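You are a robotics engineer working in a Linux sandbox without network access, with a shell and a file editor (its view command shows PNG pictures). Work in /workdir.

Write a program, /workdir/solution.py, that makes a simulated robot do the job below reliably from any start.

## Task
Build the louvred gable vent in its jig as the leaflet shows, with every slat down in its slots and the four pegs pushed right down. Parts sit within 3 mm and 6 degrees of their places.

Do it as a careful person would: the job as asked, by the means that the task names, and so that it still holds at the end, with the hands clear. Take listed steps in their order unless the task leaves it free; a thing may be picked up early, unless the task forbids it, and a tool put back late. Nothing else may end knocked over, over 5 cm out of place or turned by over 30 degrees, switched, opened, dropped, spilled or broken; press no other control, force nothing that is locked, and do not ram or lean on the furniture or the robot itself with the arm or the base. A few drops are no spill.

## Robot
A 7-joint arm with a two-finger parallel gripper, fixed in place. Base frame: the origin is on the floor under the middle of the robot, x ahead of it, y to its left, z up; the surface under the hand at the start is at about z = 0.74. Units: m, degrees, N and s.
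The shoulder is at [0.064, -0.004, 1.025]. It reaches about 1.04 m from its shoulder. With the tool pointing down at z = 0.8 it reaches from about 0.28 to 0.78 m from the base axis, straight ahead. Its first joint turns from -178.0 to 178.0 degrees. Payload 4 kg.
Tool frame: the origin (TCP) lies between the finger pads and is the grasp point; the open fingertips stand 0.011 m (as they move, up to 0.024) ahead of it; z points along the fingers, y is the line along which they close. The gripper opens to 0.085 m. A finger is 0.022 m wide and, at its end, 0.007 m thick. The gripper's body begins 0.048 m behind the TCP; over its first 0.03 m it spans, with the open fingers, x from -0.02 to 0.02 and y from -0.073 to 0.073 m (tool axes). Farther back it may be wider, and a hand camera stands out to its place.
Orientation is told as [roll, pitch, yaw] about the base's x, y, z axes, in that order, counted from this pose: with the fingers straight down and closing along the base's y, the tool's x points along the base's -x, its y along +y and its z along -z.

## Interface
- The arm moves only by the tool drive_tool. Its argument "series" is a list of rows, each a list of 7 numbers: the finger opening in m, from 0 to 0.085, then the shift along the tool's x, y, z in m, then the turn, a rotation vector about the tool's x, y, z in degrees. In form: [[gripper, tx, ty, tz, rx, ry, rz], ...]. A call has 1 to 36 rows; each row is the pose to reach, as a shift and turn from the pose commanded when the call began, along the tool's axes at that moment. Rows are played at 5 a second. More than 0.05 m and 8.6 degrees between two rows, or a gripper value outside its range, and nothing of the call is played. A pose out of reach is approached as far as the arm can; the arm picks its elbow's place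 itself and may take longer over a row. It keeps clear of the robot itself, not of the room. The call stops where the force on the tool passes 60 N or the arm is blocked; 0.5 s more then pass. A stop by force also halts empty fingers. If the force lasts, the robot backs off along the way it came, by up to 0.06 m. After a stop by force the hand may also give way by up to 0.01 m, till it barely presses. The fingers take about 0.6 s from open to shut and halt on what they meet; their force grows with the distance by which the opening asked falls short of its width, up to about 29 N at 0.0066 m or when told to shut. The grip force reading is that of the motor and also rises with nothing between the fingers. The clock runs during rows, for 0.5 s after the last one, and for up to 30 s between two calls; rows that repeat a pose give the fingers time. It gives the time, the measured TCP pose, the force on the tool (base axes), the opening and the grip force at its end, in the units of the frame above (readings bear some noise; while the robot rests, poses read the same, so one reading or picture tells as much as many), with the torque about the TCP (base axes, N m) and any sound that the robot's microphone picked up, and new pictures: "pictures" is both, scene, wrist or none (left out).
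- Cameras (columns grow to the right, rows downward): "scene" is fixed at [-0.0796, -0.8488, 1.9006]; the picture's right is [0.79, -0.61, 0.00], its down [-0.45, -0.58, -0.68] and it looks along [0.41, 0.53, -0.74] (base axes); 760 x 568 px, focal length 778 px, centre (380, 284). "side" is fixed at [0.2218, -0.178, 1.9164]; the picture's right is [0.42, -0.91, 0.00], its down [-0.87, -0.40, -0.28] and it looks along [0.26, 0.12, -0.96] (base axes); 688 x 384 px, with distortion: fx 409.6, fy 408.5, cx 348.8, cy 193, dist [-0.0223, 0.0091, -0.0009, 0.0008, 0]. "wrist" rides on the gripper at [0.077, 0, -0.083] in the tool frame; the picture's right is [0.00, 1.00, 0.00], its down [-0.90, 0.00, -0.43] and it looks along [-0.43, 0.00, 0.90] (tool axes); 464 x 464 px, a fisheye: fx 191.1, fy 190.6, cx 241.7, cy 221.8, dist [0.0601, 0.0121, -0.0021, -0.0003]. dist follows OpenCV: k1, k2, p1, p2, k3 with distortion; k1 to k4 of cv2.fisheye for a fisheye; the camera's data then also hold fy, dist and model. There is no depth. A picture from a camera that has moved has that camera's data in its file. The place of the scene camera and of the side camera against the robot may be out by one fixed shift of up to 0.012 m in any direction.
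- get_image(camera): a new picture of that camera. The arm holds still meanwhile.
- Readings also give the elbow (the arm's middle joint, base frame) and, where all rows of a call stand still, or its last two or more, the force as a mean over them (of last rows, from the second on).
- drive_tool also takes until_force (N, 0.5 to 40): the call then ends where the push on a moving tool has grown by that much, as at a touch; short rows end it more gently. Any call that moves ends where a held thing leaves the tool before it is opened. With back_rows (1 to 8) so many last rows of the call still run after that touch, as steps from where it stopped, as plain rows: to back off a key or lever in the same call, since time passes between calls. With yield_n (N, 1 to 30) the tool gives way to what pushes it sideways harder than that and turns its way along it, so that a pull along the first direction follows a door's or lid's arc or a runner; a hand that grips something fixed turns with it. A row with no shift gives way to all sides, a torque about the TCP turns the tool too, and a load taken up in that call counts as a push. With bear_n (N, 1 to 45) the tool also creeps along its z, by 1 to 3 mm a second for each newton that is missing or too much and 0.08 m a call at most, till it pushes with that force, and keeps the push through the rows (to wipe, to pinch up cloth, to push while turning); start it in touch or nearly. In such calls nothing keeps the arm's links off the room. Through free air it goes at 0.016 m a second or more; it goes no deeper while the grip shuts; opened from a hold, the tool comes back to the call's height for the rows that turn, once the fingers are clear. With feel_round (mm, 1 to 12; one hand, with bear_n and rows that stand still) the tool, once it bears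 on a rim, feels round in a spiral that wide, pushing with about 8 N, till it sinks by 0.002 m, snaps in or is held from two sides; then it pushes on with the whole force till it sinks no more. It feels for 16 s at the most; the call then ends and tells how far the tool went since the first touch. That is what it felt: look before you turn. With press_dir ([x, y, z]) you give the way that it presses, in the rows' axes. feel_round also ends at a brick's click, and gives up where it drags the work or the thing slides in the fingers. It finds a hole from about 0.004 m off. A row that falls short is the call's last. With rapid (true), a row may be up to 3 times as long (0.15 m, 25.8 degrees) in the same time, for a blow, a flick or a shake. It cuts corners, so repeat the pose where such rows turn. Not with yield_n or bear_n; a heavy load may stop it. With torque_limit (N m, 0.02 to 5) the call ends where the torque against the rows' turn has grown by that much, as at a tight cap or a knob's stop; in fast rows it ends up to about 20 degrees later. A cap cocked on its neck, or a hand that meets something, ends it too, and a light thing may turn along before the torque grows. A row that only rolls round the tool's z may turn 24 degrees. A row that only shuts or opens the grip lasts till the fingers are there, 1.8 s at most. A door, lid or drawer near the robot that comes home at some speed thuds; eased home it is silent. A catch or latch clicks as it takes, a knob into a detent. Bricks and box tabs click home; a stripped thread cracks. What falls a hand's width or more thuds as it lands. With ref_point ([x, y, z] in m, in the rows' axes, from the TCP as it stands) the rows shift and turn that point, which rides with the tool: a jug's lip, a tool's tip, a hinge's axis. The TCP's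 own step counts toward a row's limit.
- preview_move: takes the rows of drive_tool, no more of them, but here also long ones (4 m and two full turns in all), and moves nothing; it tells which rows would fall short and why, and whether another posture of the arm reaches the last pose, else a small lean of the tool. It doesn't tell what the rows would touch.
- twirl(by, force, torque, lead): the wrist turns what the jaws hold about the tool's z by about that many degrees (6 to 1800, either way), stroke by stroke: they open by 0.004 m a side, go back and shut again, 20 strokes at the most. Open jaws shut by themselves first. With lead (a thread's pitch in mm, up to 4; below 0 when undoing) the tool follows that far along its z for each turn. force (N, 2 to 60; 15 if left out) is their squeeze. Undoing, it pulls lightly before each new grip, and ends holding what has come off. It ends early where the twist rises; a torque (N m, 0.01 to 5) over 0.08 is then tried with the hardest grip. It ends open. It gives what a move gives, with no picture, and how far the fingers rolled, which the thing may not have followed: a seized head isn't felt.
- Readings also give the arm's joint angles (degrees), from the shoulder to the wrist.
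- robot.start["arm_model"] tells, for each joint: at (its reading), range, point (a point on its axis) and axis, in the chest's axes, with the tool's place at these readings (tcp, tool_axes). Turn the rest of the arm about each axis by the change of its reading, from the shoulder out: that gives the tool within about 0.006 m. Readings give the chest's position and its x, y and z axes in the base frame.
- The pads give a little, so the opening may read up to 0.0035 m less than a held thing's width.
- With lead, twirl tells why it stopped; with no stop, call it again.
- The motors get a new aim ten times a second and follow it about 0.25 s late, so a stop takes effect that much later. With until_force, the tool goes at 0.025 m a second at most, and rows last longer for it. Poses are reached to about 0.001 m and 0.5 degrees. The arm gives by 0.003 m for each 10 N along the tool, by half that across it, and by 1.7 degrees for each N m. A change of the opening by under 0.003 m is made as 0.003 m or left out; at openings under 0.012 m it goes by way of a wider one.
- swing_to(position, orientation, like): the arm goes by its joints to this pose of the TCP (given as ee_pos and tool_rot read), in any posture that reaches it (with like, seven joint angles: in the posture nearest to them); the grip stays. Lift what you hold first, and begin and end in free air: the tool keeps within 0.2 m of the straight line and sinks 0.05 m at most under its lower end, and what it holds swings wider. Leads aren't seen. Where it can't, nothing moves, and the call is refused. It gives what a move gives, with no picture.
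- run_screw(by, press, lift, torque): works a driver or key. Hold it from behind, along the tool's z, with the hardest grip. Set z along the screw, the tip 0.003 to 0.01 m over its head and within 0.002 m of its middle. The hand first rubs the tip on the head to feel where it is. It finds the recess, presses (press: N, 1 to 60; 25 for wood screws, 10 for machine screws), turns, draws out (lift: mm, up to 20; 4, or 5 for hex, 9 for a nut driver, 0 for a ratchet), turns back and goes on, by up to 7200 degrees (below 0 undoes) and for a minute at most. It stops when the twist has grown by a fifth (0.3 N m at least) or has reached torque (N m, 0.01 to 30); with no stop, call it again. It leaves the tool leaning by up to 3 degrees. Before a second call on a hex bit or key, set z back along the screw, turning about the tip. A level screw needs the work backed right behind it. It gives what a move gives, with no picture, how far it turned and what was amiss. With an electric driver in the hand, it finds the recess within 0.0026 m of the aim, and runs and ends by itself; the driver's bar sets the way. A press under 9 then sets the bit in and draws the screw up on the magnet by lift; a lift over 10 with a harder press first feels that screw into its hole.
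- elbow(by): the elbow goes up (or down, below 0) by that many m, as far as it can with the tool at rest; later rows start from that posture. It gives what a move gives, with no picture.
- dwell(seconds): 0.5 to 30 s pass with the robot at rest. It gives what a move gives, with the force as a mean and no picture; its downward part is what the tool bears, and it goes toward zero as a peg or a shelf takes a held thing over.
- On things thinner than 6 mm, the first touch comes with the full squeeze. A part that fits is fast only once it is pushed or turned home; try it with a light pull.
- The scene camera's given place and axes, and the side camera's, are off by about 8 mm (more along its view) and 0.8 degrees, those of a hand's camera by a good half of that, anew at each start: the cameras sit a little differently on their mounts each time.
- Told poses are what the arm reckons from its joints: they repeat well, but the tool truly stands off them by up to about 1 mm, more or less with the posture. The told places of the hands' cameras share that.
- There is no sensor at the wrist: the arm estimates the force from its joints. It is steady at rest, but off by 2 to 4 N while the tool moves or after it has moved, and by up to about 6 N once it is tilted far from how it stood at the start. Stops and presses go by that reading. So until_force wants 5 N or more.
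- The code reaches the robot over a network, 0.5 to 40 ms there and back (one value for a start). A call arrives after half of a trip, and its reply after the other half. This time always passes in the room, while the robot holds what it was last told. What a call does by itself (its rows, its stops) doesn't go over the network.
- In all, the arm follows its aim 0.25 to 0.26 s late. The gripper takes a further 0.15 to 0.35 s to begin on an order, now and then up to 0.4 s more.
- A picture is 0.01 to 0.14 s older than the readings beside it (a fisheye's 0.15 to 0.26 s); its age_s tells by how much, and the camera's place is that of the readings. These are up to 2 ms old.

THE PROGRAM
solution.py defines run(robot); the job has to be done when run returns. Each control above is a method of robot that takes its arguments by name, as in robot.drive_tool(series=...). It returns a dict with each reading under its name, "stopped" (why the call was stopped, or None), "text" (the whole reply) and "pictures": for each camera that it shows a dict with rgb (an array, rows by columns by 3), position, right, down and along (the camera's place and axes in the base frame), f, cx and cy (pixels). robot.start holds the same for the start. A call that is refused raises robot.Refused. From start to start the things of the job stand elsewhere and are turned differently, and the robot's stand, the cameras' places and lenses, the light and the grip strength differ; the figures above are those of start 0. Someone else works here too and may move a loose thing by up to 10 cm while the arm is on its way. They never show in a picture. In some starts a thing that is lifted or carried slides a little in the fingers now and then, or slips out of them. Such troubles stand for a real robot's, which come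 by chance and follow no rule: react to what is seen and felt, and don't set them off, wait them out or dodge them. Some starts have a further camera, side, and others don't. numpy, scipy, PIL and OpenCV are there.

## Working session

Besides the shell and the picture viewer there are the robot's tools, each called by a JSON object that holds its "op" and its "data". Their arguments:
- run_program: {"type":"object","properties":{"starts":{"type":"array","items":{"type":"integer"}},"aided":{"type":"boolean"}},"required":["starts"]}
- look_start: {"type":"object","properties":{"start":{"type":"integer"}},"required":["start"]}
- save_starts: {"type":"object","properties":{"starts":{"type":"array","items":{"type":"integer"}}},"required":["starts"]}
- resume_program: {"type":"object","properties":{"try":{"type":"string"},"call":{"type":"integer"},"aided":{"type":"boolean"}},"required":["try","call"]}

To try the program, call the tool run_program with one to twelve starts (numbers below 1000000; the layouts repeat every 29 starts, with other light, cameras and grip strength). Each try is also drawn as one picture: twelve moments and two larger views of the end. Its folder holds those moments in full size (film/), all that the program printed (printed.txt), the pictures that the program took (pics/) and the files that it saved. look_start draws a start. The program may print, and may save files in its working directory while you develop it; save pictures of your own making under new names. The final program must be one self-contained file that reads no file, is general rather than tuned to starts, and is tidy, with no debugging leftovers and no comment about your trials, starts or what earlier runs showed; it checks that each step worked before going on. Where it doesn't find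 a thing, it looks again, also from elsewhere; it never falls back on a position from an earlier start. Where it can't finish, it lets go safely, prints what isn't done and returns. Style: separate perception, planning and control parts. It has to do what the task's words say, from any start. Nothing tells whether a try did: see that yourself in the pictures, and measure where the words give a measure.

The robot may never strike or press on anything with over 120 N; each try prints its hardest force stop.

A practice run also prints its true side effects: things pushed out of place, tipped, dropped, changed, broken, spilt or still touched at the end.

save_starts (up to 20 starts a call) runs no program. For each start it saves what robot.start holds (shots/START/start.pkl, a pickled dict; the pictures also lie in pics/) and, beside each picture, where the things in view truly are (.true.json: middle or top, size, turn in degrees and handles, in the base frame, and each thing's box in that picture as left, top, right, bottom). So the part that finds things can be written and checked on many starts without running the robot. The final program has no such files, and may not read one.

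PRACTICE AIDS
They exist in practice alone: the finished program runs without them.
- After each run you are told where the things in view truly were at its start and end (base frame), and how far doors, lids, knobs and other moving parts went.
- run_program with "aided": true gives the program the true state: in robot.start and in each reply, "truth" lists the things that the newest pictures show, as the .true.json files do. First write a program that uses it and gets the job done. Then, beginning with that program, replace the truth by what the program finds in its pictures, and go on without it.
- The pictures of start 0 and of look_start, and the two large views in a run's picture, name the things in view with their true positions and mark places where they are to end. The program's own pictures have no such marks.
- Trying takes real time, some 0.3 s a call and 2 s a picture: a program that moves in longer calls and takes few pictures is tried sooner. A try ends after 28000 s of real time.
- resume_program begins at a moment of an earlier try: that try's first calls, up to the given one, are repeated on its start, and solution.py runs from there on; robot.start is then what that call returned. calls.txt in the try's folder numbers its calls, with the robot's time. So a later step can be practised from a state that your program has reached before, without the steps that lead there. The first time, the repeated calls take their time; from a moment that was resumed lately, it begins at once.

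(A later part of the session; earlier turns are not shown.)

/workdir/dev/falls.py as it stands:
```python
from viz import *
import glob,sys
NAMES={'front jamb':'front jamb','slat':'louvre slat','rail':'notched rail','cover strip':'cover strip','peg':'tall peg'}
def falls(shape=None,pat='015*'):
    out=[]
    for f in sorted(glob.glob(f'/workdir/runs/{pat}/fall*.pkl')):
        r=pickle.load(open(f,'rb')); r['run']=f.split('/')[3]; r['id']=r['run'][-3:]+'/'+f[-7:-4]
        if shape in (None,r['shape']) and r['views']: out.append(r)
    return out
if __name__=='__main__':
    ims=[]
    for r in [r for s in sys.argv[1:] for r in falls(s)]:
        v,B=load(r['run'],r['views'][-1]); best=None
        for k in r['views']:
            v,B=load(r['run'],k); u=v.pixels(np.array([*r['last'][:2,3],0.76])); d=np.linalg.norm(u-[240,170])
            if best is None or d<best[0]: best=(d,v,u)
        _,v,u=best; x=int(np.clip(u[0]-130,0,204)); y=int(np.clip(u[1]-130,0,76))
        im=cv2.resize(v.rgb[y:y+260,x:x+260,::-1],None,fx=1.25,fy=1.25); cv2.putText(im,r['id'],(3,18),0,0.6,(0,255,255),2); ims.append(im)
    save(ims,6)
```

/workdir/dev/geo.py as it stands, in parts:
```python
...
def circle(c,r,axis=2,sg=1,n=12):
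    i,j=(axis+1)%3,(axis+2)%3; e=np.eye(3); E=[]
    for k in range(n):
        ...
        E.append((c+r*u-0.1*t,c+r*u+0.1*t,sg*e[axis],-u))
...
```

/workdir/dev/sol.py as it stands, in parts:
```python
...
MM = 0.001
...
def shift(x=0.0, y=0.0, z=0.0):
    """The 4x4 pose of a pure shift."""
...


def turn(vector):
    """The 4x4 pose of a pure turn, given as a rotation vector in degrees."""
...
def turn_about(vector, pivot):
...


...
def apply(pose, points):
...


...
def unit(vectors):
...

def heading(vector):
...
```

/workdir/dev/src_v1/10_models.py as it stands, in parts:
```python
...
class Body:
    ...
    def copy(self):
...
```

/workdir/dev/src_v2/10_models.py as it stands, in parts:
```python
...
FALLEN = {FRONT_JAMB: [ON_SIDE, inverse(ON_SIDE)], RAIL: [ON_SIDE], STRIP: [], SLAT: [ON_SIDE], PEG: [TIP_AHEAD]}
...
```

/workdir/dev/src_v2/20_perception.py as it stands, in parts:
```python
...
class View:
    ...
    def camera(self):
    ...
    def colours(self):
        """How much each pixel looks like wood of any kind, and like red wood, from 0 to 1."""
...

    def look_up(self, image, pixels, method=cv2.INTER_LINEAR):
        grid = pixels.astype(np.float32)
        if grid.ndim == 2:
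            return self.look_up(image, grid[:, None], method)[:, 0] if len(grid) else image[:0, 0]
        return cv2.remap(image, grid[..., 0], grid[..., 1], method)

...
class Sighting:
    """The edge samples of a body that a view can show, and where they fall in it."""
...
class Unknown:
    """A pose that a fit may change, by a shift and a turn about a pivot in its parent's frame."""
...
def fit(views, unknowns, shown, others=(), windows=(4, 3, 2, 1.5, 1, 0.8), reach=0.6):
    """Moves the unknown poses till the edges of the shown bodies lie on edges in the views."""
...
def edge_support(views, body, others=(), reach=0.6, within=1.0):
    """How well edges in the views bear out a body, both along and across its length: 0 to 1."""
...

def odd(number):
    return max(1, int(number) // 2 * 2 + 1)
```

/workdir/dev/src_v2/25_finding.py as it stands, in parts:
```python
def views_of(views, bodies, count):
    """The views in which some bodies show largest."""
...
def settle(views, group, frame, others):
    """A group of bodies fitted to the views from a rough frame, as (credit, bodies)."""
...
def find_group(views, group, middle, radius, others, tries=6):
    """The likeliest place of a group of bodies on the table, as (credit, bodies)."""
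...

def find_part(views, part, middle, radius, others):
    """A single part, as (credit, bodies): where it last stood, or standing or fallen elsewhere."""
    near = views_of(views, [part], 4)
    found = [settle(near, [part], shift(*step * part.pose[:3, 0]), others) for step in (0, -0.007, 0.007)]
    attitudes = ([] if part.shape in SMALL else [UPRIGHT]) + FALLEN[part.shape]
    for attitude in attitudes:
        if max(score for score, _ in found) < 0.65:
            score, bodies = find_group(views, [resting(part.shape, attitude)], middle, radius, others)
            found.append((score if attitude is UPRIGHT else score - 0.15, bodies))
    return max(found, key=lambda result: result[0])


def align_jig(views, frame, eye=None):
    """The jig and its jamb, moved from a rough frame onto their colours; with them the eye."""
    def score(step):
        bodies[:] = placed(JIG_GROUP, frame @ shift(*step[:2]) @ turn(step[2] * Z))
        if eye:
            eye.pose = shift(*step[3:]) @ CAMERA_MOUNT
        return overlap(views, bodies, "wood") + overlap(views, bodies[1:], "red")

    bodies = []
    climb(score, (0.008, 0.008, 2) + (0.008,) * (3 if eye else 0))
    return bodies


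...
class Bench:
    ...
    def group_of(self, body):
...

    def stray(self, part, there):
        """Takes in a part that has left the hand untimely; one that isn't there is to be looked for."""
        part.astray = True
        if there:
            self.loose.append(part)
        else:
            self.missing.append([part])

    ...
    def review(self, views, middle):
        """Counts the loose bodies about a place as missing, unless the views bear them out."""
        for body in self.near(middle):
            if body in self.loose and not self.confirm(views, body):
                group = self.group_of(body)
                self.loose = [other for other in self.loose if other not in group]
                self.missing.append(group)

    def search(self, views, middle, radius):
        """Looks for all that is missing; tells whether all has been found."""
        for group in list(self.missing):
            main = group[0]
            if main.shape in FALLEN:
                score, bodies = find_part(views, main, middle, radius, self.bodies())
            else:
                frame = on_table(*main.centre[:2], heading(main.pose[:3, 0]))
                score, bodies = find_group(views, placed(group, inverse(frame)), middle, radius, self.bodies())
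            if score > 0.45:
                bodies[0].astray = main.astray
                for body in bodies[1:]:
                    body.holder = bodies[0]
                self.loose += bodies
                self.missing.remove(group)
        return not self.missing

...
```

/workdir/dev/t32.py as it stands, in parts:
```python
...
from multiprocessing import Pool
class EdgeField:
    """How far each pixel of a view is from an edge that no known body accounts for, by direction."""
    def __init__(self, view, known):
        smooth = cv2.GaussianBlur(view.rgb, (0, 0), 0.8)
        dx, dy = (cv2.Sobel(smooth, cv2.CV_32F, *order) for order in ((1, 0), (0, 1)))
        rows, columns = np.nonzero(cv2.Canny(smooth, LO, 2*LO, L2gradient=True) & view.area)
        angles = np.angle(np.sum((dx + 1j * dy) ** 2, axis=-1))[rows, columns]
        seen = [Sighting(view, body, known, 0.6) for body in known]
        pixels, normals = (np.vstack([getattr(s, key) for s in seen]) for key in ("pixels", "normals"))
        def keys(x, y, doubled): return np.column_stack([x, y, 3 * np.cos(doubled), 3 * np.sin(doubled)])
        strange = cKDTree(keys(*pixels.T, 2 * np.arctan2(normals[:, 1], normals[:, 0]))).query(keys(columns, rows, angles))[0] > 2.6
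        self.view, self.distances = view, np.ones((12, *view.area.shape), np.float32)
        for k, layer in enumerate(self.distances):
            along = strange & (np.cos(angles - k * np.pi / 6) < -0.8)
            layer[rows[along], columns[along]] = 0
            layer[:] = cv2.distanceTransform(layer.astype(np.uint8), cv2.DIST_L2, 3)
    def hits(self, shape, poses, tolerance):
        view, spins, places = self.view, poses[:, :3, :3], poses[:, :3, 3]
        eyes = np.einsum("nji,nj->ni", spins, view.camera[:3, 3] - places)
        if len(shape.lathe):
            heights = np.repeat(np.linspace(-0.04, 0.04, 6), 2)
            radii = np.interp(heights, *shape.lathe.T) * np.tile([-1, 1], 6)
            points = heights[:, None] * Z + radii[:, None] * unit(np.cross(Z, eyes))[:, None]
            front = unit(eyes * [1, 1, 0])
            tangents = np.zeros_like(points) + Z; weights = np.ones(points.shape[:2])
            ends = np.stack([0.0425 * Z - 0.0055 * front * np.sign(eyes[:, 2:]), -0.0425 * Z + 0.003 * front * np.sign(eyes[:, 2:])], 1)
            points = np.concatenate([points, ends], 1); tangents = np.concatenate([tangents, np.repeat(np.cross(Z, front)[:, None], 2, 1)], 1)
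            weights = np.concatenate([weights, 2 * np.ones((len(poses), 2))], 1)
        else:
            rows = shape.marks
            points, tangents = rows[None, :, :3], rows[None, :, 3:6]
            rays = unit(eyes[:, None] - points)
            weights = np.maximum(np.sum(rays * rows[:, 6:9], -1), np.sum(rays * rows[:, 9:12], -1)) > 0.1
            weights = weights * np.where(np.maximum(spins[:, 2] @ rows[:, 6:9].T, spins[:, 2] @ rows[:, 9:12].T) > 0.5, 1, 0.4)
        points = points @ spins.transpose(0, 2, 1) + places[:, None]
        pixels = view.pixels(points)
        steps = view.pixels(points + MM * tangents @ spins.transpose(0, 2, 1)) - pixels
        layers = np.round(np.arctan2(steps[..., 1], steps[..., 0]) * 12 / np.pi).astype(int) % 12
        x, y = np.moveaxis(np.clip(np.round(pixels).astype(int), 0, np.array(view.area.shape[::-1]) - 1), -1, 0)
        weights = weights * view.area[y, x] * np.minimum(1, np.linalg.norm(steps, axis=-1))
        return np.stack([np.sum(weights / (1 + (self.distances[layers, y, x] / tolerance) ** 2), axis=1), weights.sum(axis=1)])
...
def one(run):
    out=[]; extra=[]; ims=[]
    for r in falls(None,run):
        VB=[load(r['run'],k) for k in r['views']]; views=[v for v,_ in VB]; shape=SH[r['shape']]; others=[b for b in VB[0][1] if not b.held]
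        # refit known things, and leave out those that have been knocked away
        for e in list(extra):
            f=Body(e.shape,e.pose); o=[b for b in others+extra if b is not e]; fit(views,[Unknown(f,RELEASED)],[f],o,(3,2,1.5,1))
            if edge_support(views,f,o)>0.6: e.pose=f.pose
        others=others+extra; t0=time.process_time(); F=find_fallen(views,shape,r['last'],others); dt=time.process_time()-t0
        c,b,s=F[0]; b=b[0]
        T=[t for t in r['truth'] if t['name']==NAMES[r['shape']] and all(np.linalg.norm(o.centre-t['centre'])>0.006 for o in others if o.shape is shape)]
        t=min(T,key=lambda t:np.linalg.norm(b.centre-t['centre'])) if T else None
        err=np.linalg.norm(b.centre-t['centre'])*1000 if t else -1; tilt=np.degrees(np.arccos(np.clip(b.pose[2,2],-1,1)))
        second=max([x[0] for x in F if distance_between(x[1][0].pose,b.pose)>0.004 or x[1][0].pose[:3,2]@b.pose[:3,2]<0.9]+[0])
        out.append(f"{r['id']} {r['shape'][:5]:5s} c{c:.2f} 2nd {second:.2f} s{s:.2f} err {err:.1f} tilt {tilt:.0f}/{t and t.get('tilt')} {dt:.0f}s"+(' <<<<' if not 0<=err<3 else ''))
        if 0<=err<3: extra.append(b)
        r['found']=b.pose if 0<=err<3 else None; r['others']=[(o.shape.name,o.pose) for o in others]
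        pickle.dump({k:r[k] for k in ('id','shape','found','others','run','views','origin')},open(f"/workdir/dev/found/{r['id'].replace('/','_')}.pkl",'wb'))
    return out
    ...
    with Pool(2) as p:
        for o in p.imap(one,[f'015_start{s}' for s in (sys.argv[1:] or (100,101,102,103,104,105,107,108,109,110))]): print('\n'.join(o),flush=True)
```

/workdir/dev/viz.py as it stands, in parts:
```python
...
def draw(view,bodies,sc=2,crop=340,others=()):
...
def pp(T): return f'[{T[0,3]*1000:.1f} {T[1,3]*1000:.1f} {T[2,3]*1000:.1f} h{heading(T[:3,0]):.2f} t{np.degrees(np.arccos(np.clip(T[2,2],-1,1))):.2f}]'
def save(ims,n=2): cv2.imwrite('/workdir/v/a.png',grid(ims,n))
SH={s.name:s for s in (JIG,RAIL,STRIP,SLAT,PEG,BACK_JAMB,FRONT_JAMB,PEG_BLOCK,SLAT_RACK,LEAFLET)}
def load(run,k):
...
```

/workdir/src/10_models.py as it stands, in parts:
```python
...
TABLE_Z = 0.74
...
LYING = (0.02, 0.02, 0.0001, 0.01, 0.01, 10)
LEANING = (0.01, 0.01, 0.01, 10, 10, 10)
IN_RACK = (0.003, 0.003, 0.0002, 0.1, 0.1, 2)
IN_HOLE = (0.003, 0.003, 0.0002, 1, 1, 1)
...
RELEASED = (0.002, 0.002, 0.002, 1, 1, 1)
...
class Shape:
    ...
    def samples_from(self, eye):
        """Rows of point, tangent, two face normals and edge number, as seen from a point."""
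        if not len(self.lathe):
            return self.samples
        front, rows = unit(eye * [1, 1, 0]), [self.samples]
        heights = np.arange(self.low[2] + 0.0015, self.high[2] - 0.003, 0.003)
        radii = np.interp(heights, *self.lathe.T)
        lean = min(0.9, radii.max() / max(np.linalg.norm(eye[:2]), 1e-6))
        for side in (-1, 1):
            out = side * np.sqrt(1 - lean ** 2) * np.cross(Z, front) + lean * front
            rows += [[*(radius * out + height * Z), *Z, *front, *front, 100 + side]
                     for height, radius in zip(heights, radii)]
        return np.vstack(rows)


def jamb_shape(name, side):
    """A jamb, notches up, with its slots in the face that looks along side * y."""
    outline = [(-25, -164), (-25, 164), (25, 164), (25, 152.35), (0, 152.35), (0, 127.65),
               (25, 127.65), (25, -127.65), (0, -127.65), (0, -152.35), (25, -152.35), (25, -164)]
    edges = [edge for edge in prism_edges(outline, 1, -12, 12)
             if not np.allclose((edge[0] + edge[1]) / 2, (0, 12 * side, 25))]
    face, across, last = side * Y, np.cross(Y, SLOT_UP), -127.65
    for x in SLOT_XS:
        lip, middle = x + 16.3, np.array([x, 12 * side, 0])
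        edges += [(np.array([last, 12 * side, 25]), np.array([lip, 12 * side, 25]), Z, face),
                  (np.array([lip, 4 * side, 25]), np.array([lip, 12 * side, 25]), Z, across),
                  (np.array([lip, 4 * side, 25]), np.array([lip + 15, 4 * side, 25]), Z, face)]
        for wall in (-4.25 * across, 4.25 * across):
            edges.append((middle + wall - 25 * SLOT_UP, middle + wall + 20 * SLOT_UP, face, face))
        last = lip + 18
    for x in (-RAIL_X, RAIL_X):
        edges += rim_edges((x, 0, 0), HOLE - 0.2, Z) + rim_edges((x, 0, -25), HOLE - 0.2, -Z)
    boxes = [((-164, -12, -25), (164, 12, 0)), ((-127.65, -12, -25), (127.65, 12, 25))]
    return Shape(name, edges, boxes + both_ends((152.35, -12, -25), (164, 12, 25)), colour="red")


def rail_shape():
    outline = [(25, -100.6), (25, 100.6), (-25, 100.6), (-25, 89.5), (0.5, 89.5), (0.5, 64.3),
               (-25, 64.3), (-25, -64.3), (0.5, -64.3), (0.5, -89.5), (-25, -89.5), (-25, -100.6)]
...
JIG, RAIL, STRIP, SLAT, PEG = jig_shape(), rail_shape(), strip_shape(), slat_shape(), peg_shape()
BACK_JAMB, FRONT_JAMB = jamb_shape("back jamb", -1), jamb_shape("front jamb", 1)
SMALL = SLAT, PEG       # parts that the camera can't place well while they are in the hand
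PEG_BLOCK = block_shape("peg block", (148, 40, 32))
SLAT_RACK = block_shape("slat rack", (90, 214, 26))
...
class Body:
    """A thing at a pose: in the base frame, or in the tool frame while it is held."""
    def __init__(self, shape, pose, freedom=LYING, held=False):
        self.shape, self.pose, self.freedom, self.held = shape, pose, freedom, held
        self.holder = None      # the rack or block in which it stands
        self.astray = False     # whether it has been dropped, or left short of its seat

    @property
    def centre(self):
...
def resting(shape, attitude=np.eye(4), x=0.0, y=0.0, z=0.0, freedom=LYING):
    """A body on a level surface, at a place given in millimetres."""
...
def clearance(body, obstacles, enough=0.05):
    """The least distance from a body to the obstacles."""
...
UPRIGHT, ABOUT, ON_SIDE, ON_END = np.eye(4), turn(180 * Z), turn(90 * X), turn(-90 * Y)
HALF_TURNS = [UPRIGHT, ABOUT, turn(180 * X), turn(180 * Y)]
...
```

```bash
cd /workdir/dev; python3 - <<'E'
p='/workdir/src/10_models.py'; s=open(p).read()
s=s.replace('''        return np.vstack(rows)


def jamb_shape''','''        return np.vstack(rows)

    @functools.cached_property
    def marks(self):
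        """A few dozen of the samples, spread evenly over the places and directions of the edges."""
        keys, chosen = np.hstack([self.samples[:, :3], 0.02 * np.abs(self.samples[:, 3:6])]), [0]
        while len(chosen) < 48:
            chosen.append(int(cKDTree(keys[chosen]).query(keys)[0].argmax()))
        return self.samples[chosen]

    def marks_from(self, eyes, ups):
        """Points, tangents and weights of a few edges, for many eyes and upward directions at once."""
        if not len(self.lathe):
            points, faces = self.marks[:, :3], self.marks[:, 6:12].reshape(-1, 2, 3)
            facing = np.einsum("nki,kfi->nkf", unit(eyes[:, None] - points), faces).max(axis=2) > 0.1
            on_top = np.einsum("ni,kfi->nkf", ups, faces).max(axis=2) > 0.5
            return points, self.marks[:, 3:6], facing * np.where(on_top, 1, 0.4)
        front = unit(eyes * [1, 1, 0])[:, None]
        aside, heights = np.cross(Z, front), np.linspace(self.low[2], self.high[2], 7)[:, None]
        radii = np.interp(heights, *self.lathe.T)
        ends = heights[::6] * Z - np.sign(heights[::6] * eyes[:, None, 2:]) * radii[::6] * front
        points = np.hstack([heights * Z + radii * aside, heights * Z - radii * aside, ends])
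        return points, np.hstack([np.tile(Z, (len(eyes), 14, 1)), aside, aside]), np.repeat([2, 4], [14, 2])


def jamb_shape''')
s=s.replace('''        self.astray = False     # whether it has been dropped, or left short of its seat
''','''        self.astray = False     # whether it has been dropped, or left short of its seat
        self.lost_at = None     # its pose when it went missing
''')
s=s.replace('''SMALL = SLAT, PEG ''','''PARTS = FRONT_JAMB, SLAT, RAIL, STRIP, PEG
SMALL = SLAT, PEG ''')
open(p,'w').write(s)

p='/workdir/src/20_perception.py'; s=open(p).read()
s=s.replace('''def odd(number):''','''class EdgeField:
    """How far each pixel of a view is from an edge that no known body accounts for, by direction."""

    def __init__(self, view, known):
        def keys(x, y, doubled):
            return np.column_stack([x, y, 3 * np.cos(doubled), 3 * np.sin(doubled)])

        smooth = cv2.GaussianBlur(view.rgb, (0, 0), 0.8)
        dx, dy = (cv2.Sobel(smooth, cv2.CV_32F, *order) for order in ((1, 0), (0, 1)))
        rows, columns = np.nonzero(cv2.Canny(smooth, 12, 24, L2gradient=True) & view.area)
        doubled = np.angle(np.sum((dx + 1j * dy) ** 2, axis=-1))[rows, columns]
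        explained = [keys(*seen.pixels.T, 2 * np.arctan2(seen.normals[:, 1], seen.normals[:, 0]))
                     for seen in (Sighting(view, body, known, 0.6) for body in known)]
        strange = cKDTree(np.vstack(explained)).query(keys(columns, rows, doubled))[0] > 2.6
        self.view, self.distances = view, np.ones((12, *view.area.shape), np.float32)
        for k, layer in enumerate(self.distances):
            along = strange & (np.cos(doubled - k * np.pi / 6) < -0.8)
            layer[rows[along], columns[along]] = 0
            layer[:] = cv2.distanceTransform(layer.astype(np.uint8), cv2.DIST_L2, 3)

    def hits(self, shape, poses, tolerance):
        """For many poses of a shape: how many of its marks lie on such edges, and how many are in view."""
        view, spins, places = self.view, poses[:, :3, :3], poses[:, :3, 3]
        eyes = np.einsum("nji,nj->ni", spins, view.camera[:3, 3] - places)
        points, tangents, weights = shape.marks_from(eyes, spins[:, 2])
        pixels, ahead = (view.pixels(local @ spins.transpose(0, 2, 1) + places[:, None])
                         for local in (points, points + MM * tangents))
        steps, cells = ahead - pixels, view.cells(pixels)
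        layers = np.round(np.arctan2(steps[..., 1], steps[..., 0]) * 12 / np.pi).astype(int) % 12
        weights = weights * view.area[cells] * np.minimum(1, np.linalg.norm(steps, axis=-1))
        return np.sum([weights / (1 + (self.distances[(layers, *cells)] / tolerance) ** 2), weights], axis=2)


def odd(number):''')
s=s.replace('''    def look_up(self, image''','''    def cells(self, pixels):
        """The rows and columns of the picture that are nearest to some pixels."""
        return tuple(np.clip(np.round(pixels[..., 1 - k]), 0, self.area.shape[k] - 1).astype(int) for k in (0, 1))

    def look_up(self, image''')
open(p,'w').write(s)

p='/workdir/src/25_finding.py'; s=open(p).read()
a=s.index('def find_part'); b=s.index('def align_jig')
s=s[:a]+'''def landings(dice, shape, last, spread, count):
    """Random poses in which a part may come to rest after it has fallen from a pose."""
    leans = dice.normal(size=(2, count)) * (dice.random(count) < 0.6)
    yaw, pitch, roll = dice.uniform(-180, 180, count), 12 * leans[0], 25 * leans[1] + dice.choice([0, 90, -90], count)
    if shape is PEG:
        pitch, roll = pitch + dice.choice([0, 45, 90, 90], count), 0 * roll
    else:
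        yaw = np.where(dice.random(count) < 0.2, yaw, dice.normal(heading(last[:3, 0]), 14, count))
    poses = np.tile(np.eye(4), (count, 1, 1))
    poses[:, :3, :3] = Rotation.from_euler("ZYX", np.column_stack([yaw, pitch, roll]), degrees=True).as_matrix()
    poses[:, :2, 3] = dice.normal(last[:2, 3], spread, (count, 2))
    poses[:, 2, 3] = TABLE_Z + np.abs(poses[:, 2, :3]) @ shape.high + np.maximum(dice.normal(0, 0.035, count), 0)
    return poses


def on_colour(views, shape, poses):
    """Those of many poses in which the views show the shape's colour along its length."""
    axis, wrong = np.argmax(shape.size), 0
    points = poses[:, None, :3, 3] + np.array([[-0.7], [0], [0.7]]) * shape.high[axis] * poses[:, None, :3, axis]
    for view in views:
        level = cv2.dilate(np.maximum(view.colours[shape.colour], 1 - view.area), np.ones((5, 5), np.uint8))
        wrong = wrong + np.sum(1 - level[view.cells(view.pixels(points))], axis=1)
    return poses[wrong < 0.4 * len(views)]


def rough_poses(views, shape, last, spread, others):
    """A few distinct poses in which a fallen part would account for the strange edges in the views."""
    def rate(poses, tolerance):
        batches = np.array_split(poses, 1 + len(poses) // 1000)
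        found, sought = np.hstack([sum(field.hits(shape, batch, tolerance) for field in fields) for batch in batches])
        return found / (sought + 15) * (poses[:, 2, 3] - np.abs(poses[:, 2, :3]) @ shape.high > TABLE_Z - 0.005)

    dice, fields = np.random.default_rng(0), [EdgeField(view, others) for view in views]
    poses = on_colour(views, shape, landings(dice, shape, last, spread, int(spread * 2e6)))
    levers = np.maximum(np.hypot(np.roll(shape.high, 1), np.roll(shape.high, 2)), 0.03)
    scales = MM * np.r_[np.where(shape.size == shape.size.max(), 3, 1), 1 / levers]
    for keep, size in ((1500, 4), (600, 3), (250, 2), (100, 1.3), (50, 1)) if len(poses) else ():
        poses = poses[np.argsort(-rate(poses, size))[:keep]]
        scores = rate(poses, size)
        for _ in range(30):
            steps = dice.normal(size=(len(poses), 6)) * scales * size * (dice.random((len(poses), 6)) < 0.5)
            motions = np.tile(np.eye(4), (len(poses), 1, 1))
            motions[:, :3, :3], motions[:, :3, 3] = Rotation.from_rotvec(steps[:, 3:]).as_matrix(), steps[:, :3]
            tried = rate(poses @ motions, size)
            poses[tried > scores], scores = (poses @ motions)[tried > scores], np.maximum(scores, tried)
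        poses = poses[np.argsort(-scores)]
    distinct = []
    for pose in poses:
        if all(cKDTree(apply(other, shape.corners)).query(apply(pose, shape.corners))[0].max() > 0.008
               for other in distinct):
            distinct.append(pose)
    return distinct[:6]


def levelled(body, others):
    """The body set square on a level surface on which it nearly rests; else the body as it is."""
    pose = body.pose @ turn(heading(body.pose[2]) * Z) if body.shape is PEG else body.pose
    axis = np.argmax(np.abs(pose[2, :3]))
    tilt = np.degrees(np.cross(pose[:3, axis] * np.sign(pose[2, axis]), Z))
    square = Body(body.shape, turn_about(tilt, body.centre) @ pose)
    levels = np.concatenate([[TABLE_Z]] + [apply(other.pose, other.shape.boxes[:, 1])[:, 2] for other in others])
    rise = min(levels - square.lowest, key=abs)
    square.pose = shift(z=rise) @ square.pose
    return square if np.linalg.norm(tilt) < 5 and abs(rise) < 0.003 else body


def find_fallen(views, part, spread, others):
    """A part that has come to rest anyhow about where it went missing, as (credit, bodies)."""
    shape, found = part.shape, [(0.0, [])]
    flips = {FRONT_JAMB: HALF_TURNS, RAIL: HALF_TURNS[::2], PEG: HALF_TURNS[::2]}.get(shape, [UPRIGHT])
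    for pose, flip in itertools.product(rough_poses(views, shape, part.lost_at, spread, others), flips):
        body = Body(shape, pose @ flip, LEANING)
        if part.holder and clearance(body, [part.holder]) < -0.002:
            body.holder = part.holder
        near = views_of(views, [body], 4)
        score, (body,) = settle(near, [body], UPRIGHT, others)
        body.freedom = RELEASED
        found += [(score - 0.05, [body]), settle(near, [levelled(body, others)], UPRIGHT, others)]
    return max(found, key=lambda result: result[0])


def find_part(views, part, middle, radius, others):
    """A single part, as (credit, bodies): where it last stood, standing elsewhere, or fallen."""
    near = views_of(views, [part], 4)
    found = [settle(near, [part], shift(*step * part.pose[:3, 0]), others) for step in (0, -0.007, 0.007)]
    if max(score for score, _ in found) < 0.65 and part.shape not in SMALL:
        found.append(find_group(views, [resting(part.shape)], middle, radius, others))
    if max(score for score, _ in found) < 0.8 and part.lost_at is not None:
        score, bodies = find_fallen(views, part, radius / 6, others)
        found.append((score - 0.05, bodies))
    return max(found, key=lambda result: result[0])


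'''+s[b:]
s=s.replace("if main.shape in FALLEN:","if main.shape in PARTS:")
s=s.replace('''    def stray(self, part, there):
        """Takes in a part that has left the hand untimely; one that isn't there is to be looked for."""
        part.astray = True
        if there:''','''    def stray(self, part, pose, there):
        """Takes in a part that has left the hand untimely at a pose; one that isn't there is to be looked for."""
        part.astray, part.lost_at = True, pose
        if there:''')
s=s.replace('''                group = self.group_of(body)
                self.loose = [''','''                group, body.lost_at = self.group_of(body), body.pose
                self.loose = [''')
open(p,'w').write(s)
E
python3 build.py
cat > t36.py <<'E'
from falls import *
import time
from multiprocessing import Pool
def one(run):
    out=[]; extra=[]
    for r in falls(None,run):
        VB=[load(r['run'],k) for k in r['views']]; views=[v for v,_ in VB]; shape=SH[r['shape']]; others=[b for b in VB[0][1] if not b.held]
        for e in list(extra):
            f=Body(e.shape,e.pose); o=[b for b in others+extra if b is not e]; fit(views,[Unknown(f,RELEASED)],[f],o,(3,2,1.5,1))
            if edge_support(views,f,o)>0.6: e.pose=f.pose
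        others=others+extra
        for o in list(others):
            if o.shape in (RAIL,STRIP,SLAT,PEG) and np.linalg.norm((o.centre-r['last'][:3,3])[:2])<0.15 and not any(np.linalg.norm(o.centre-t['centre'])<0.004 for t in r['truth']) and edge_support(views,o,others)<0.5: others.remove(o)
        if ONLY and r['shape'] not in ONLY: continue
        part=Body(shape,r['origin'],{SLAT:IN_RACK,PEG:IN_HOLE}.get(shape,LYING)); part.lost_at=r['last']; part.holder=next((o for o in others if o.shape is {SLAT:SLAT_RACK,PEG:PEG_BLOCK}.get(shape)),None)
        t0=time.process_time(); c,b=find_part(views,part,r['last'][:3,3],0.35,others); dt=time.process_time()-t0; b=b[0]
        T=[t for t in r['truth'] if t['name']==NAMES[r['shape']] and all(np.linalg.norm(o.centre-t['centre'])>0.006 for o in others if o.shape is shape)]
        t=min(T,key=lambda t:np.linalg.norm(b.centre-t['centre'])) if T else None
        err=np.linalg.norm(b.centre-t['centre'])*1000 if t else -1; tilt=np.degrees(np.arccos(np.clip(b.pose[2,2],-1,1)))
        out.append(f"{r['id']} {r['shape'][:5]:5s} c{c:.2f} err {err:.1f} z{(b.centre[2]-TABLE_Z)*1000:.1f} tilt {tilt:.0f}/{t and t.get('tilt')} {'L' if b.freedom==LYING else 'R' if b.freedom==RELEASED else 'o'}{'H' if b.holder else ''} {dt:.0f}s"+(' <<<<' if not 0<=err<3 else ''))
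        if 0<=err<3: extra.append(b)
        r['found']=b.pose if 0<=err<3 else None; r['others']=[(o.shape.name,o.pose) for o in others]
        pickle.dump({k:r[k] for k in ('id','shape','found','others','run','views','origin')},open(f"/workdir/dev/found/{r['id'].replace('/','_')}.pkl",'wb'))
    return out
ONLY=[a for a in sys.argv[1:] if not a.isdigit()]
if __name__=='__main__':
    cv2.setNumThreads(1)
    with Pool(2) as p:
        for o in p.imap(one,[f'015_start{s}' for s in ([a for a in sys.argv[1:] if a.isdigit()] or (100,101,102,103,104,105,107,108,109,110))]): print('\n'.join(o),flush=True)
E
time OMP_NUM_THREADS=1 timeout 570 python3 t36.py
```

```text
100/018 front c0.84 err 0.6 z12.2 tilt 90/90 L 10s
100/027 rail  c0.80 err 0.5 z25.0 tilt 0/0 L 1s
100/034 rail  c0.77 err 0.3 z24.8 tilt 0/0 L 11s
100/041 cover c0.57 err 0.9 z16.1 tilt 90/90 L 11s
100/048 peg   c0.58 err 0.3 z6.0 tilt 90/90 L 3s
100/055 peg   c0.73 err 0.7 z50.8 tilt 8/7 RH 2s
101/018 front c0.85 err 0.6 z12.0 tilt 90/90 L 13s
101/025 slat  c0.75 err 0.8 z35.5 tilt 0/0 oH 11s
101/032 slat  c0.44 err 9.6 z45.9 tilt 4/0 RH 12s <<<<
101/039 rail  c0.87 err 0.6 z24.9 tilt 0/0 L 10s
101/046 rail  c0.76 err 0.6 z24.7 tilt 88/88 R 13s
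101/055 peg   c0.66 err 0.5 z42.5 tilt 0/0 L 3s
101/062 peg   c0.26 err 99.7 z50.6 tilt 2/90 oH 3s <<<<
102/018 front c0.88 err 0.3 z12.0 tilt 90/90 L 9s
102/025 slat  c0.81 err 0.6 z35.9 tilt 0/0 oH 0s
102/032 slat  c0.44 err 29.6 z36.2 tilt 3/37 RH 10s <<<<
102/039 rail  c0.86 err 0.1 z11.9 tilt 90/90 L 14s
102/046 rail  c0.92 err 0.7 z87.1 tilt 0/0 L 14s
102/053 cover c0.97 err 0.3 z7.1 tilt 0/0 L 1s
102/060 peg   c0.46 err 73.4 z53.3 tilt 115/90 R 3s <<<<
102/067 peg   c0.69 err 0.7 z42.6 tilt 0/0 L 3s
103/018 front c0.78 err 0.5 z25.2 tilt 0/0 L 8s
103/027 rail  c0.15 err 278.2 z25.0 tilt 0/90 L 12s <<<<
103/034 rail  c0.66 err 0.2 z24.0 tilt 55/55 R 15s
103/041 cover c0.92 err 0.8 z7.5 tilt 0/0 L 0s
103/048 peg   c0.60 err 0.6 z50.6 tilt 0/0 oH 3s
103/055 peg   c0.46 err 0.7 z74.6 tilt 0/1 L 2s
104/018 front c0.84 err 0.3 z18.2 tilt 75/75 R 9s
104/025 slat  c0.68 err 0.5 z27.9 tilt 0/0 L 12s
104/032 slat  c0.69 err 0.7 z54.5 tilt 35/36 R 14s
104/039 rail  c0.10 err 287.3 z25.0 tilt 0/26 L 13s <<<<
104/046 rail  c0.92 err 0.2 z24.9 tilt 0/0 L 1s
104/053 cover c0.94 err 0.5 z7.5 tilt 0/0 L 1s
104/060 peg   c0.72 err 1.0 z12.0 tilt 81/80 R 2s
104/067 peg   c0.67 err 0.7 z42.5 tilt 0/0 L 3s
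105/018 front c0.86 err 1.2 z12.0 tilt 90/90 L 15s
105/025 slat  c0.70 err 0.2 z27.9 tilt 0/0 L 9s
107/018 front c0.87 err 0.7 z12.1 tilt 90/90 L 10s
107/025 slat  c0.75 err 1.1 z36.0 tilt 0/0 oH 8s
107/032 slat  c0.83 err 1.0 z10.1 tilt 80/79 R 12s
107/039 rail  c0.84 err 1.3 z25.0 tilt 0/0 L 1s
107/046 rail  c0.74 err 1.0 z11.9 tilt 90/90 L 14s
107/053 cover c0.94 err 1.2 z7.2 tilt 0/0 L 0s
107/060 peg   c0.67 err 1.2 z42.5 tilt 0/0 L 3s
107/067 peg   c0.65 err 0.6 z42.7 tilt 0/0 L 3s
108/018 front c0.86 err 0.1 z25.0 tilt 0/0 L 1s
108/025 slat  c0.78 err 0.4 z3.8 tilt 90/90 L 11s
108/032 slat  c0.76 err 0.8 z35.7 tilt 0/0 oH 9s
108/039 rail  c0.85 err 0.8 z52.7 tilt 89/90 R 14s
108/046 rail  c0.96 err 0.6 z24.7 tilt 0/0 L 1s
108/053 cover c0.96 err 0.5 z7.3 tilt 0/0 L 1s
108/060 peg   c0.67 err 0.7 z61.5 tilt 27/29 RH 3s
108/067 peg   c0.35 err 144.5 z26.2 tilt 95/90 R 4s <<<<
109/018 front c0.89 err 1.2 z11.9 tilt 90/90 L 12s
109/025 slat  c0.77 err 1.4 z35.6 tilt 0/0 oH 8s
109/032 slat  c0.85 err 1.5 z3.3 tilt 90/90 L 9s
109/039 rail  c0.95 err 0.9 z24.9 tilt 0/0 L 1s
109/047 cover c0.96 err 0.9 z7.2 tilt 0/0 L 1s
109/054 peg   c0.72 err 1.0 z6.3 tilt 90/90 L 3s
109/061 peg   c0.83 err 1.2 z50.5 tilt 1/1 oH 0s
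110/018 front c0.85 err 0.4 z12.1 tilt 90/90 L 12s
110/025 slat  c0.67 err 0.8 z35.8 tilt 0/0 oH 9s
110/032 slat  c0.63 err 0.8 z35.7 tilt 0/0 oH 10s
110/039 rail  c0.88 err 1.0 z54.7 tilt 73/74 R 14s
110/046 rail  c0.82 err 0.4 z11.9 tilt 90/90 L 14s
110/053 cover c0.84 err 0.8 z15.9 tilt 90/90 L 9s
110/060 peg   c0.63 err 0.6 z18.0 tilt 90/90 L 3s
110/067 peg   c0.62 err 0.6 z50.7 tilt 0/0 oH 3s
real	4m33.680s
user	8m7.393s
sys	0m1.465s
```

```bash
cd /workdir/dev; cat > t37.py <<'E'
from falls import *
ims=[]
for id in sys.argv[1:]:
    r=[r for r in falls(None,'015_start'+id[:3]) if r['id']==id][0]; f=pickle.load(open(f"found/{id.replace('/','_')}.pkl",'rb'))
    others=[Body(SH[n],p) for n,p in f['others']]; shape=SH[r['shape']]
    T=[t for t in r['truth'] if t['name']==NAMES[r['shape']] and all(np.linalg.norm(o.centre-t['centre'])>0.006 for o in others if o.shape is shape)]
    print(id,pp(r['last']),[(t['centre'],t.get('tilt'),t.get('yaw')) for t in T])
    c=np.array(min(T,key=lambda t:np.linalg.norm(r['last'][:2,3]-t['centre'][:2]))['centre'])
    V=sorted([load(r['run'],k)[0] for k in r['views']],key=lambda v:np.linalg.norm(v.pixels(c)-[240,190]))[:2]
    for v in V:
        u=v.pixels(c); x=int(np.clip(u[0]-90,0,284)); y=int(np.clip(u[1]-70,0,196))
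        im=draw(v,others+([Body(shape,f['found'])] if f['found'] is not None else []),sc=2); cv2.circle(im,tuple((u*2).astype(int)),4,(255,0,255),1)
        im=im[2*y:2*y+280,2*x:2*x+360].copy(); cv2.putText(im,id,(3,18),0,0.6,(0,255,255),2); ims.append(im)
save(ims,4)
E
python3 t37.py 101/032 101/062 102/032 102/060 103/027 104/039 108/067
```

```text
101/032 [274.0 602.9 905.7 h27.80 t5.99] [([0.254, 0.614, 0.794], 0, -64.0)]
101/062 [211.6 553.8 903.5 h94.82 t1.33] [([0.235, 0.538, 0.746], 90, -54.0)]
102/032 [561.4 112.2 873.2 h16.79 t9.44] [([0.548, 0.148, 0.79], 37, -66.0)]
102/060 [401.8 -31.6 906.3 h78.80 t0.52] [([0.462, -0.097, 0.758], 90, -88.0)]
103/027 [528.2 -154.8 879.8 h0.45 t0.13] [([0.521, -0.153, 0.778], 90, -16.0)]
104/039 [604.1 294.0 851.4 h45.30 t0.12] [([0.594, 0.298, 0.797], 26, 44.0)]
108/067 [460.8 477.0 879.3 h-44.80 t0.23] [([0.518, 0.468, 0.746], 90, -135.0)]
```

View /workdir/v/a.png

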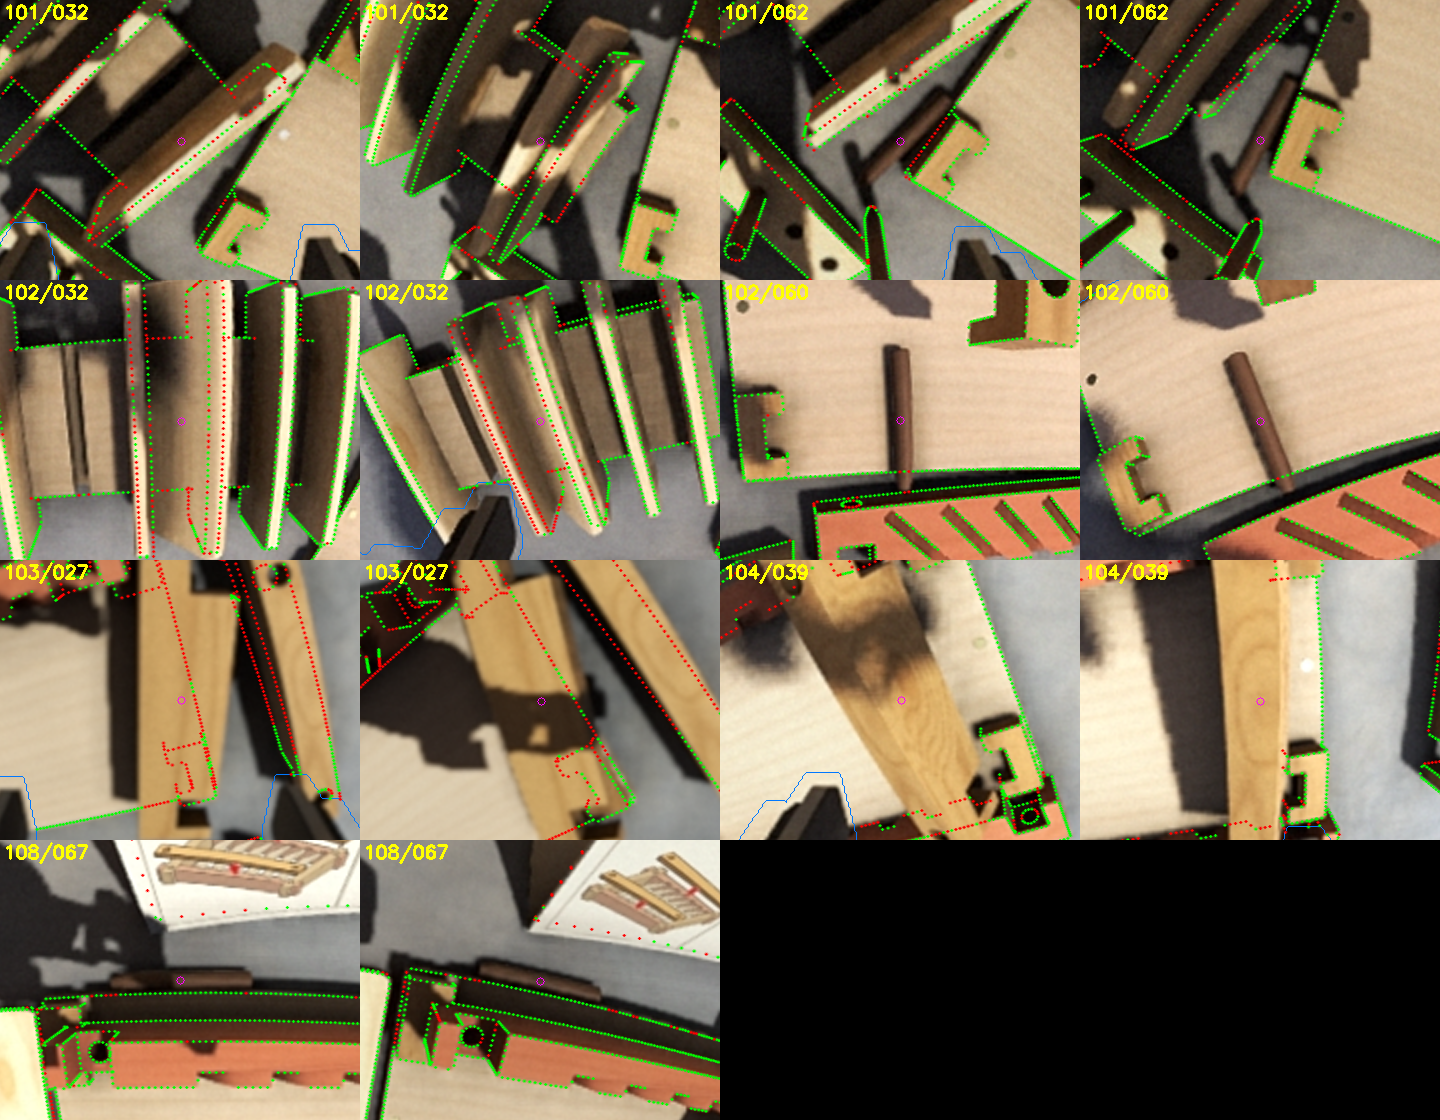

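```bash
cd /workdir/dev; cat > t38.py <<'E'
from falls import *
import sol
id=sys.argv[1]
r=[r for r in falls(None,'015_start'+id[:3]) if r['id']==id][0]; f=pickle.load(open(f"found/{id.replace('/','_')}.pkl",'rb'))
others=[Body(SH[n],p) for n,p in f['others']]; shape=SH[r['shape']]; views=[load(r['run'],k)[0] for k in r['views']]
T=[t for t in r['truth'] if t['name']==NAMES[r['shape']] and all(np.linalg.norm(o.centre-t['centre'])>0.006 for o in others if o.shape is shape)]
t=min(T,key=lambda t:np.linalg.norm(r['last'][:2,3]-t['centre'][:2])); print(t)
F=[EdgeField(v,others) for v in views]
def rate(P,tol): a,b=sum(f.hits(shape,np.array(P),tol) for f in F); return a/(b+15)
for p in rough_poses(views,shape,r['last'],0.058,others): print(pp(p),rate([p],1),settle(views,[Body(shape,p,LEANING)],UPRIGHT,others)[0])
P=np.array([shift(*t['centre'])@turn(a*Z)@turn(t['tilt']*(Y if shape is PEG else X)) for a in range(0,360,2)]); s=rate(P,1); k=s.argmax(); print('true',pp(P[k]),s[k],rate(P[k:k+1],4),len(on_colour(views,shape,P[k:k+1])),[settle(views,[Body(shape,P[k]@fl,LEANING)],UPRIGHT,others)[0] for fl in HALF_TURNS[::2]])
E
for i in 102/060 101/062 108/067 101/032 102/032; do python3 t38.py $i; done
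```

```text
{'name': 'tall peg', 'centre': [0.462, -0.097, 0.758], 'size': [0.012, 0.012, 0.085], 'yaw': -88.0, 'tilt': 90, 'foot_top_z': [0.749, 0.767]}
[464.9 -95.0 751.7 h127.32 t101.75] [0.52] 0.0
[464.6 -94.7 753.5 h-98.99 t96.13] [0.5] 0.0
[513.8 -64.7 751.4 h16.86 t87.51] [0.49] 0.0
[514.6 -65.4 750.3 h-107.62 t95.27] [0.48] 0.0
[503.3 -182.0 752.3 h148.90 t82.04] [0.48] 0.0
[490.1 -164.9 748.9 h-50.68 t95.24] [0.47] 0.0
true [462.0 -97.0 758.0 h4.00 t90.00] 0.3820937233054268 [0.73] 1 [0.7744639010372976, 0.7677993691092927]
{'name': 'tall peg', 'centre': [0.235, 0.538, 0.746], 'size': [0.012, 0.012, 0.085], 'yaw': -54.0, 'tilt': 90, 'foot_top_z': [0.74, 0.752]}
[339.9 529.1 752.2 h52.54 t88.89] [0.51] 0.0
[379.2 572.3 753.2 h7.94 t96.46] [0.48] 0.0
[233.4 634.9 754.5 h-55.96 t94.65] [0.48] 0.0
[349.6 519.5 751.7 h-131.96 t91.22] [0.48] 0.0
[386.1 567.5 751.3 h-143.90 t83.37] [0.48] 0.0
[341.2 530.3 749.7 h-13.46 t84.88] [0.47] 0.0
true [235.0 538.0 746.0 h38.00 t90.00] 0.3707105863291112 [0.71] 1 [0.512895929134167, 0.5330089619830607]
{'name': 'tall peg', 'centre': [0.518, 0.468, 0.746], 'size': [0.012, 0.012, 0.085], 'yaw': -135.0, 'tilt': 90, 'foot_top_z': [0.738, 0.754]}
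[404.3 379.7 762.9 h-71.22 t103.40] [0.53] 0.0
[405.5 378.9 764.6 h-119.73 t88.76] [0.51] 0.35344198677208133
[404.4 373.8 749.0 h-161.66 t84.19] [0.51] 0.0
[388.9 407.4 750.1 h-171.18 t91.02] [0.51] 0.0
[405.3 374.6 752.6 h-102.35 t97.11] [0.51] 0.0
[408.5 387.9 749.2 h45.69 t90.01] [0.5] 0.0
true [518.0 468.0 746.0 h140.00 t90.00] 0.24860291090897818 [0.57] 1 [0.0, 0.6377149436772293]
{'name': 'louvre slat', 'centre': [0.254, 0.614, 0.794], 'size': [0.008, 0.144, 0.056], 'yaw': -64.0, 'tilt': 0, 'foot_top_z': [0.766, 0.822]}
[251.4 623.0 795.0 h25.19 t21.01] [0.46] 0.5308460872589877
[248.8 622.7 786.9 h24.80 t15.28] [0.44] 0.0
[253.7 616.3 789.4 h23.13 t4.49] [0.43] 0.0
[242.5 625.5 789.2 h24.48 t26.80] [0.43] 0.0
[250.6 623.5 792.5 h23.52 t19.32] [0.42] 0.0
[256.7 611.2 794.5 h25.63 t5.06] [0.42] 0.0
true [254.0 614.0 794.0 h26.00 t0.00] 0.3653725808578288 [0.66] 1 [0.6656412150178739, 0.665952805200125]
{'name': 'louvre slat', 'centre': [0.548, 0.148, 0.79], 'size': [0.008, 0.144, 0.056], 'yaw': -66.0, 'tilt': 37, 'foot_top_z': [0.765, 0.815]}
[550.4 153.0 766.6 h22.79 t7.73] [0.41] 0.0
[558.6 146.7 779.3 h24.68 t167.89] [0.4] 0.0
[548.7 148.1 785.0 h24.72 t60.36] [0.39] 0.0
[550.5 143.7 782.6 h22.63 t44.53] [0.39] 0.0
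[548.6 146.1 789.1 h23.71 t137.73] [0.39] 0.0
[558.6 127.0 775.9 h-155.22 t11.05] [0.39] 0.0
true [548.0 148.0 790.0 h26.00 t37.00] 0.32488630258544016 [0.67] 1 [0.0, 0.0]
```

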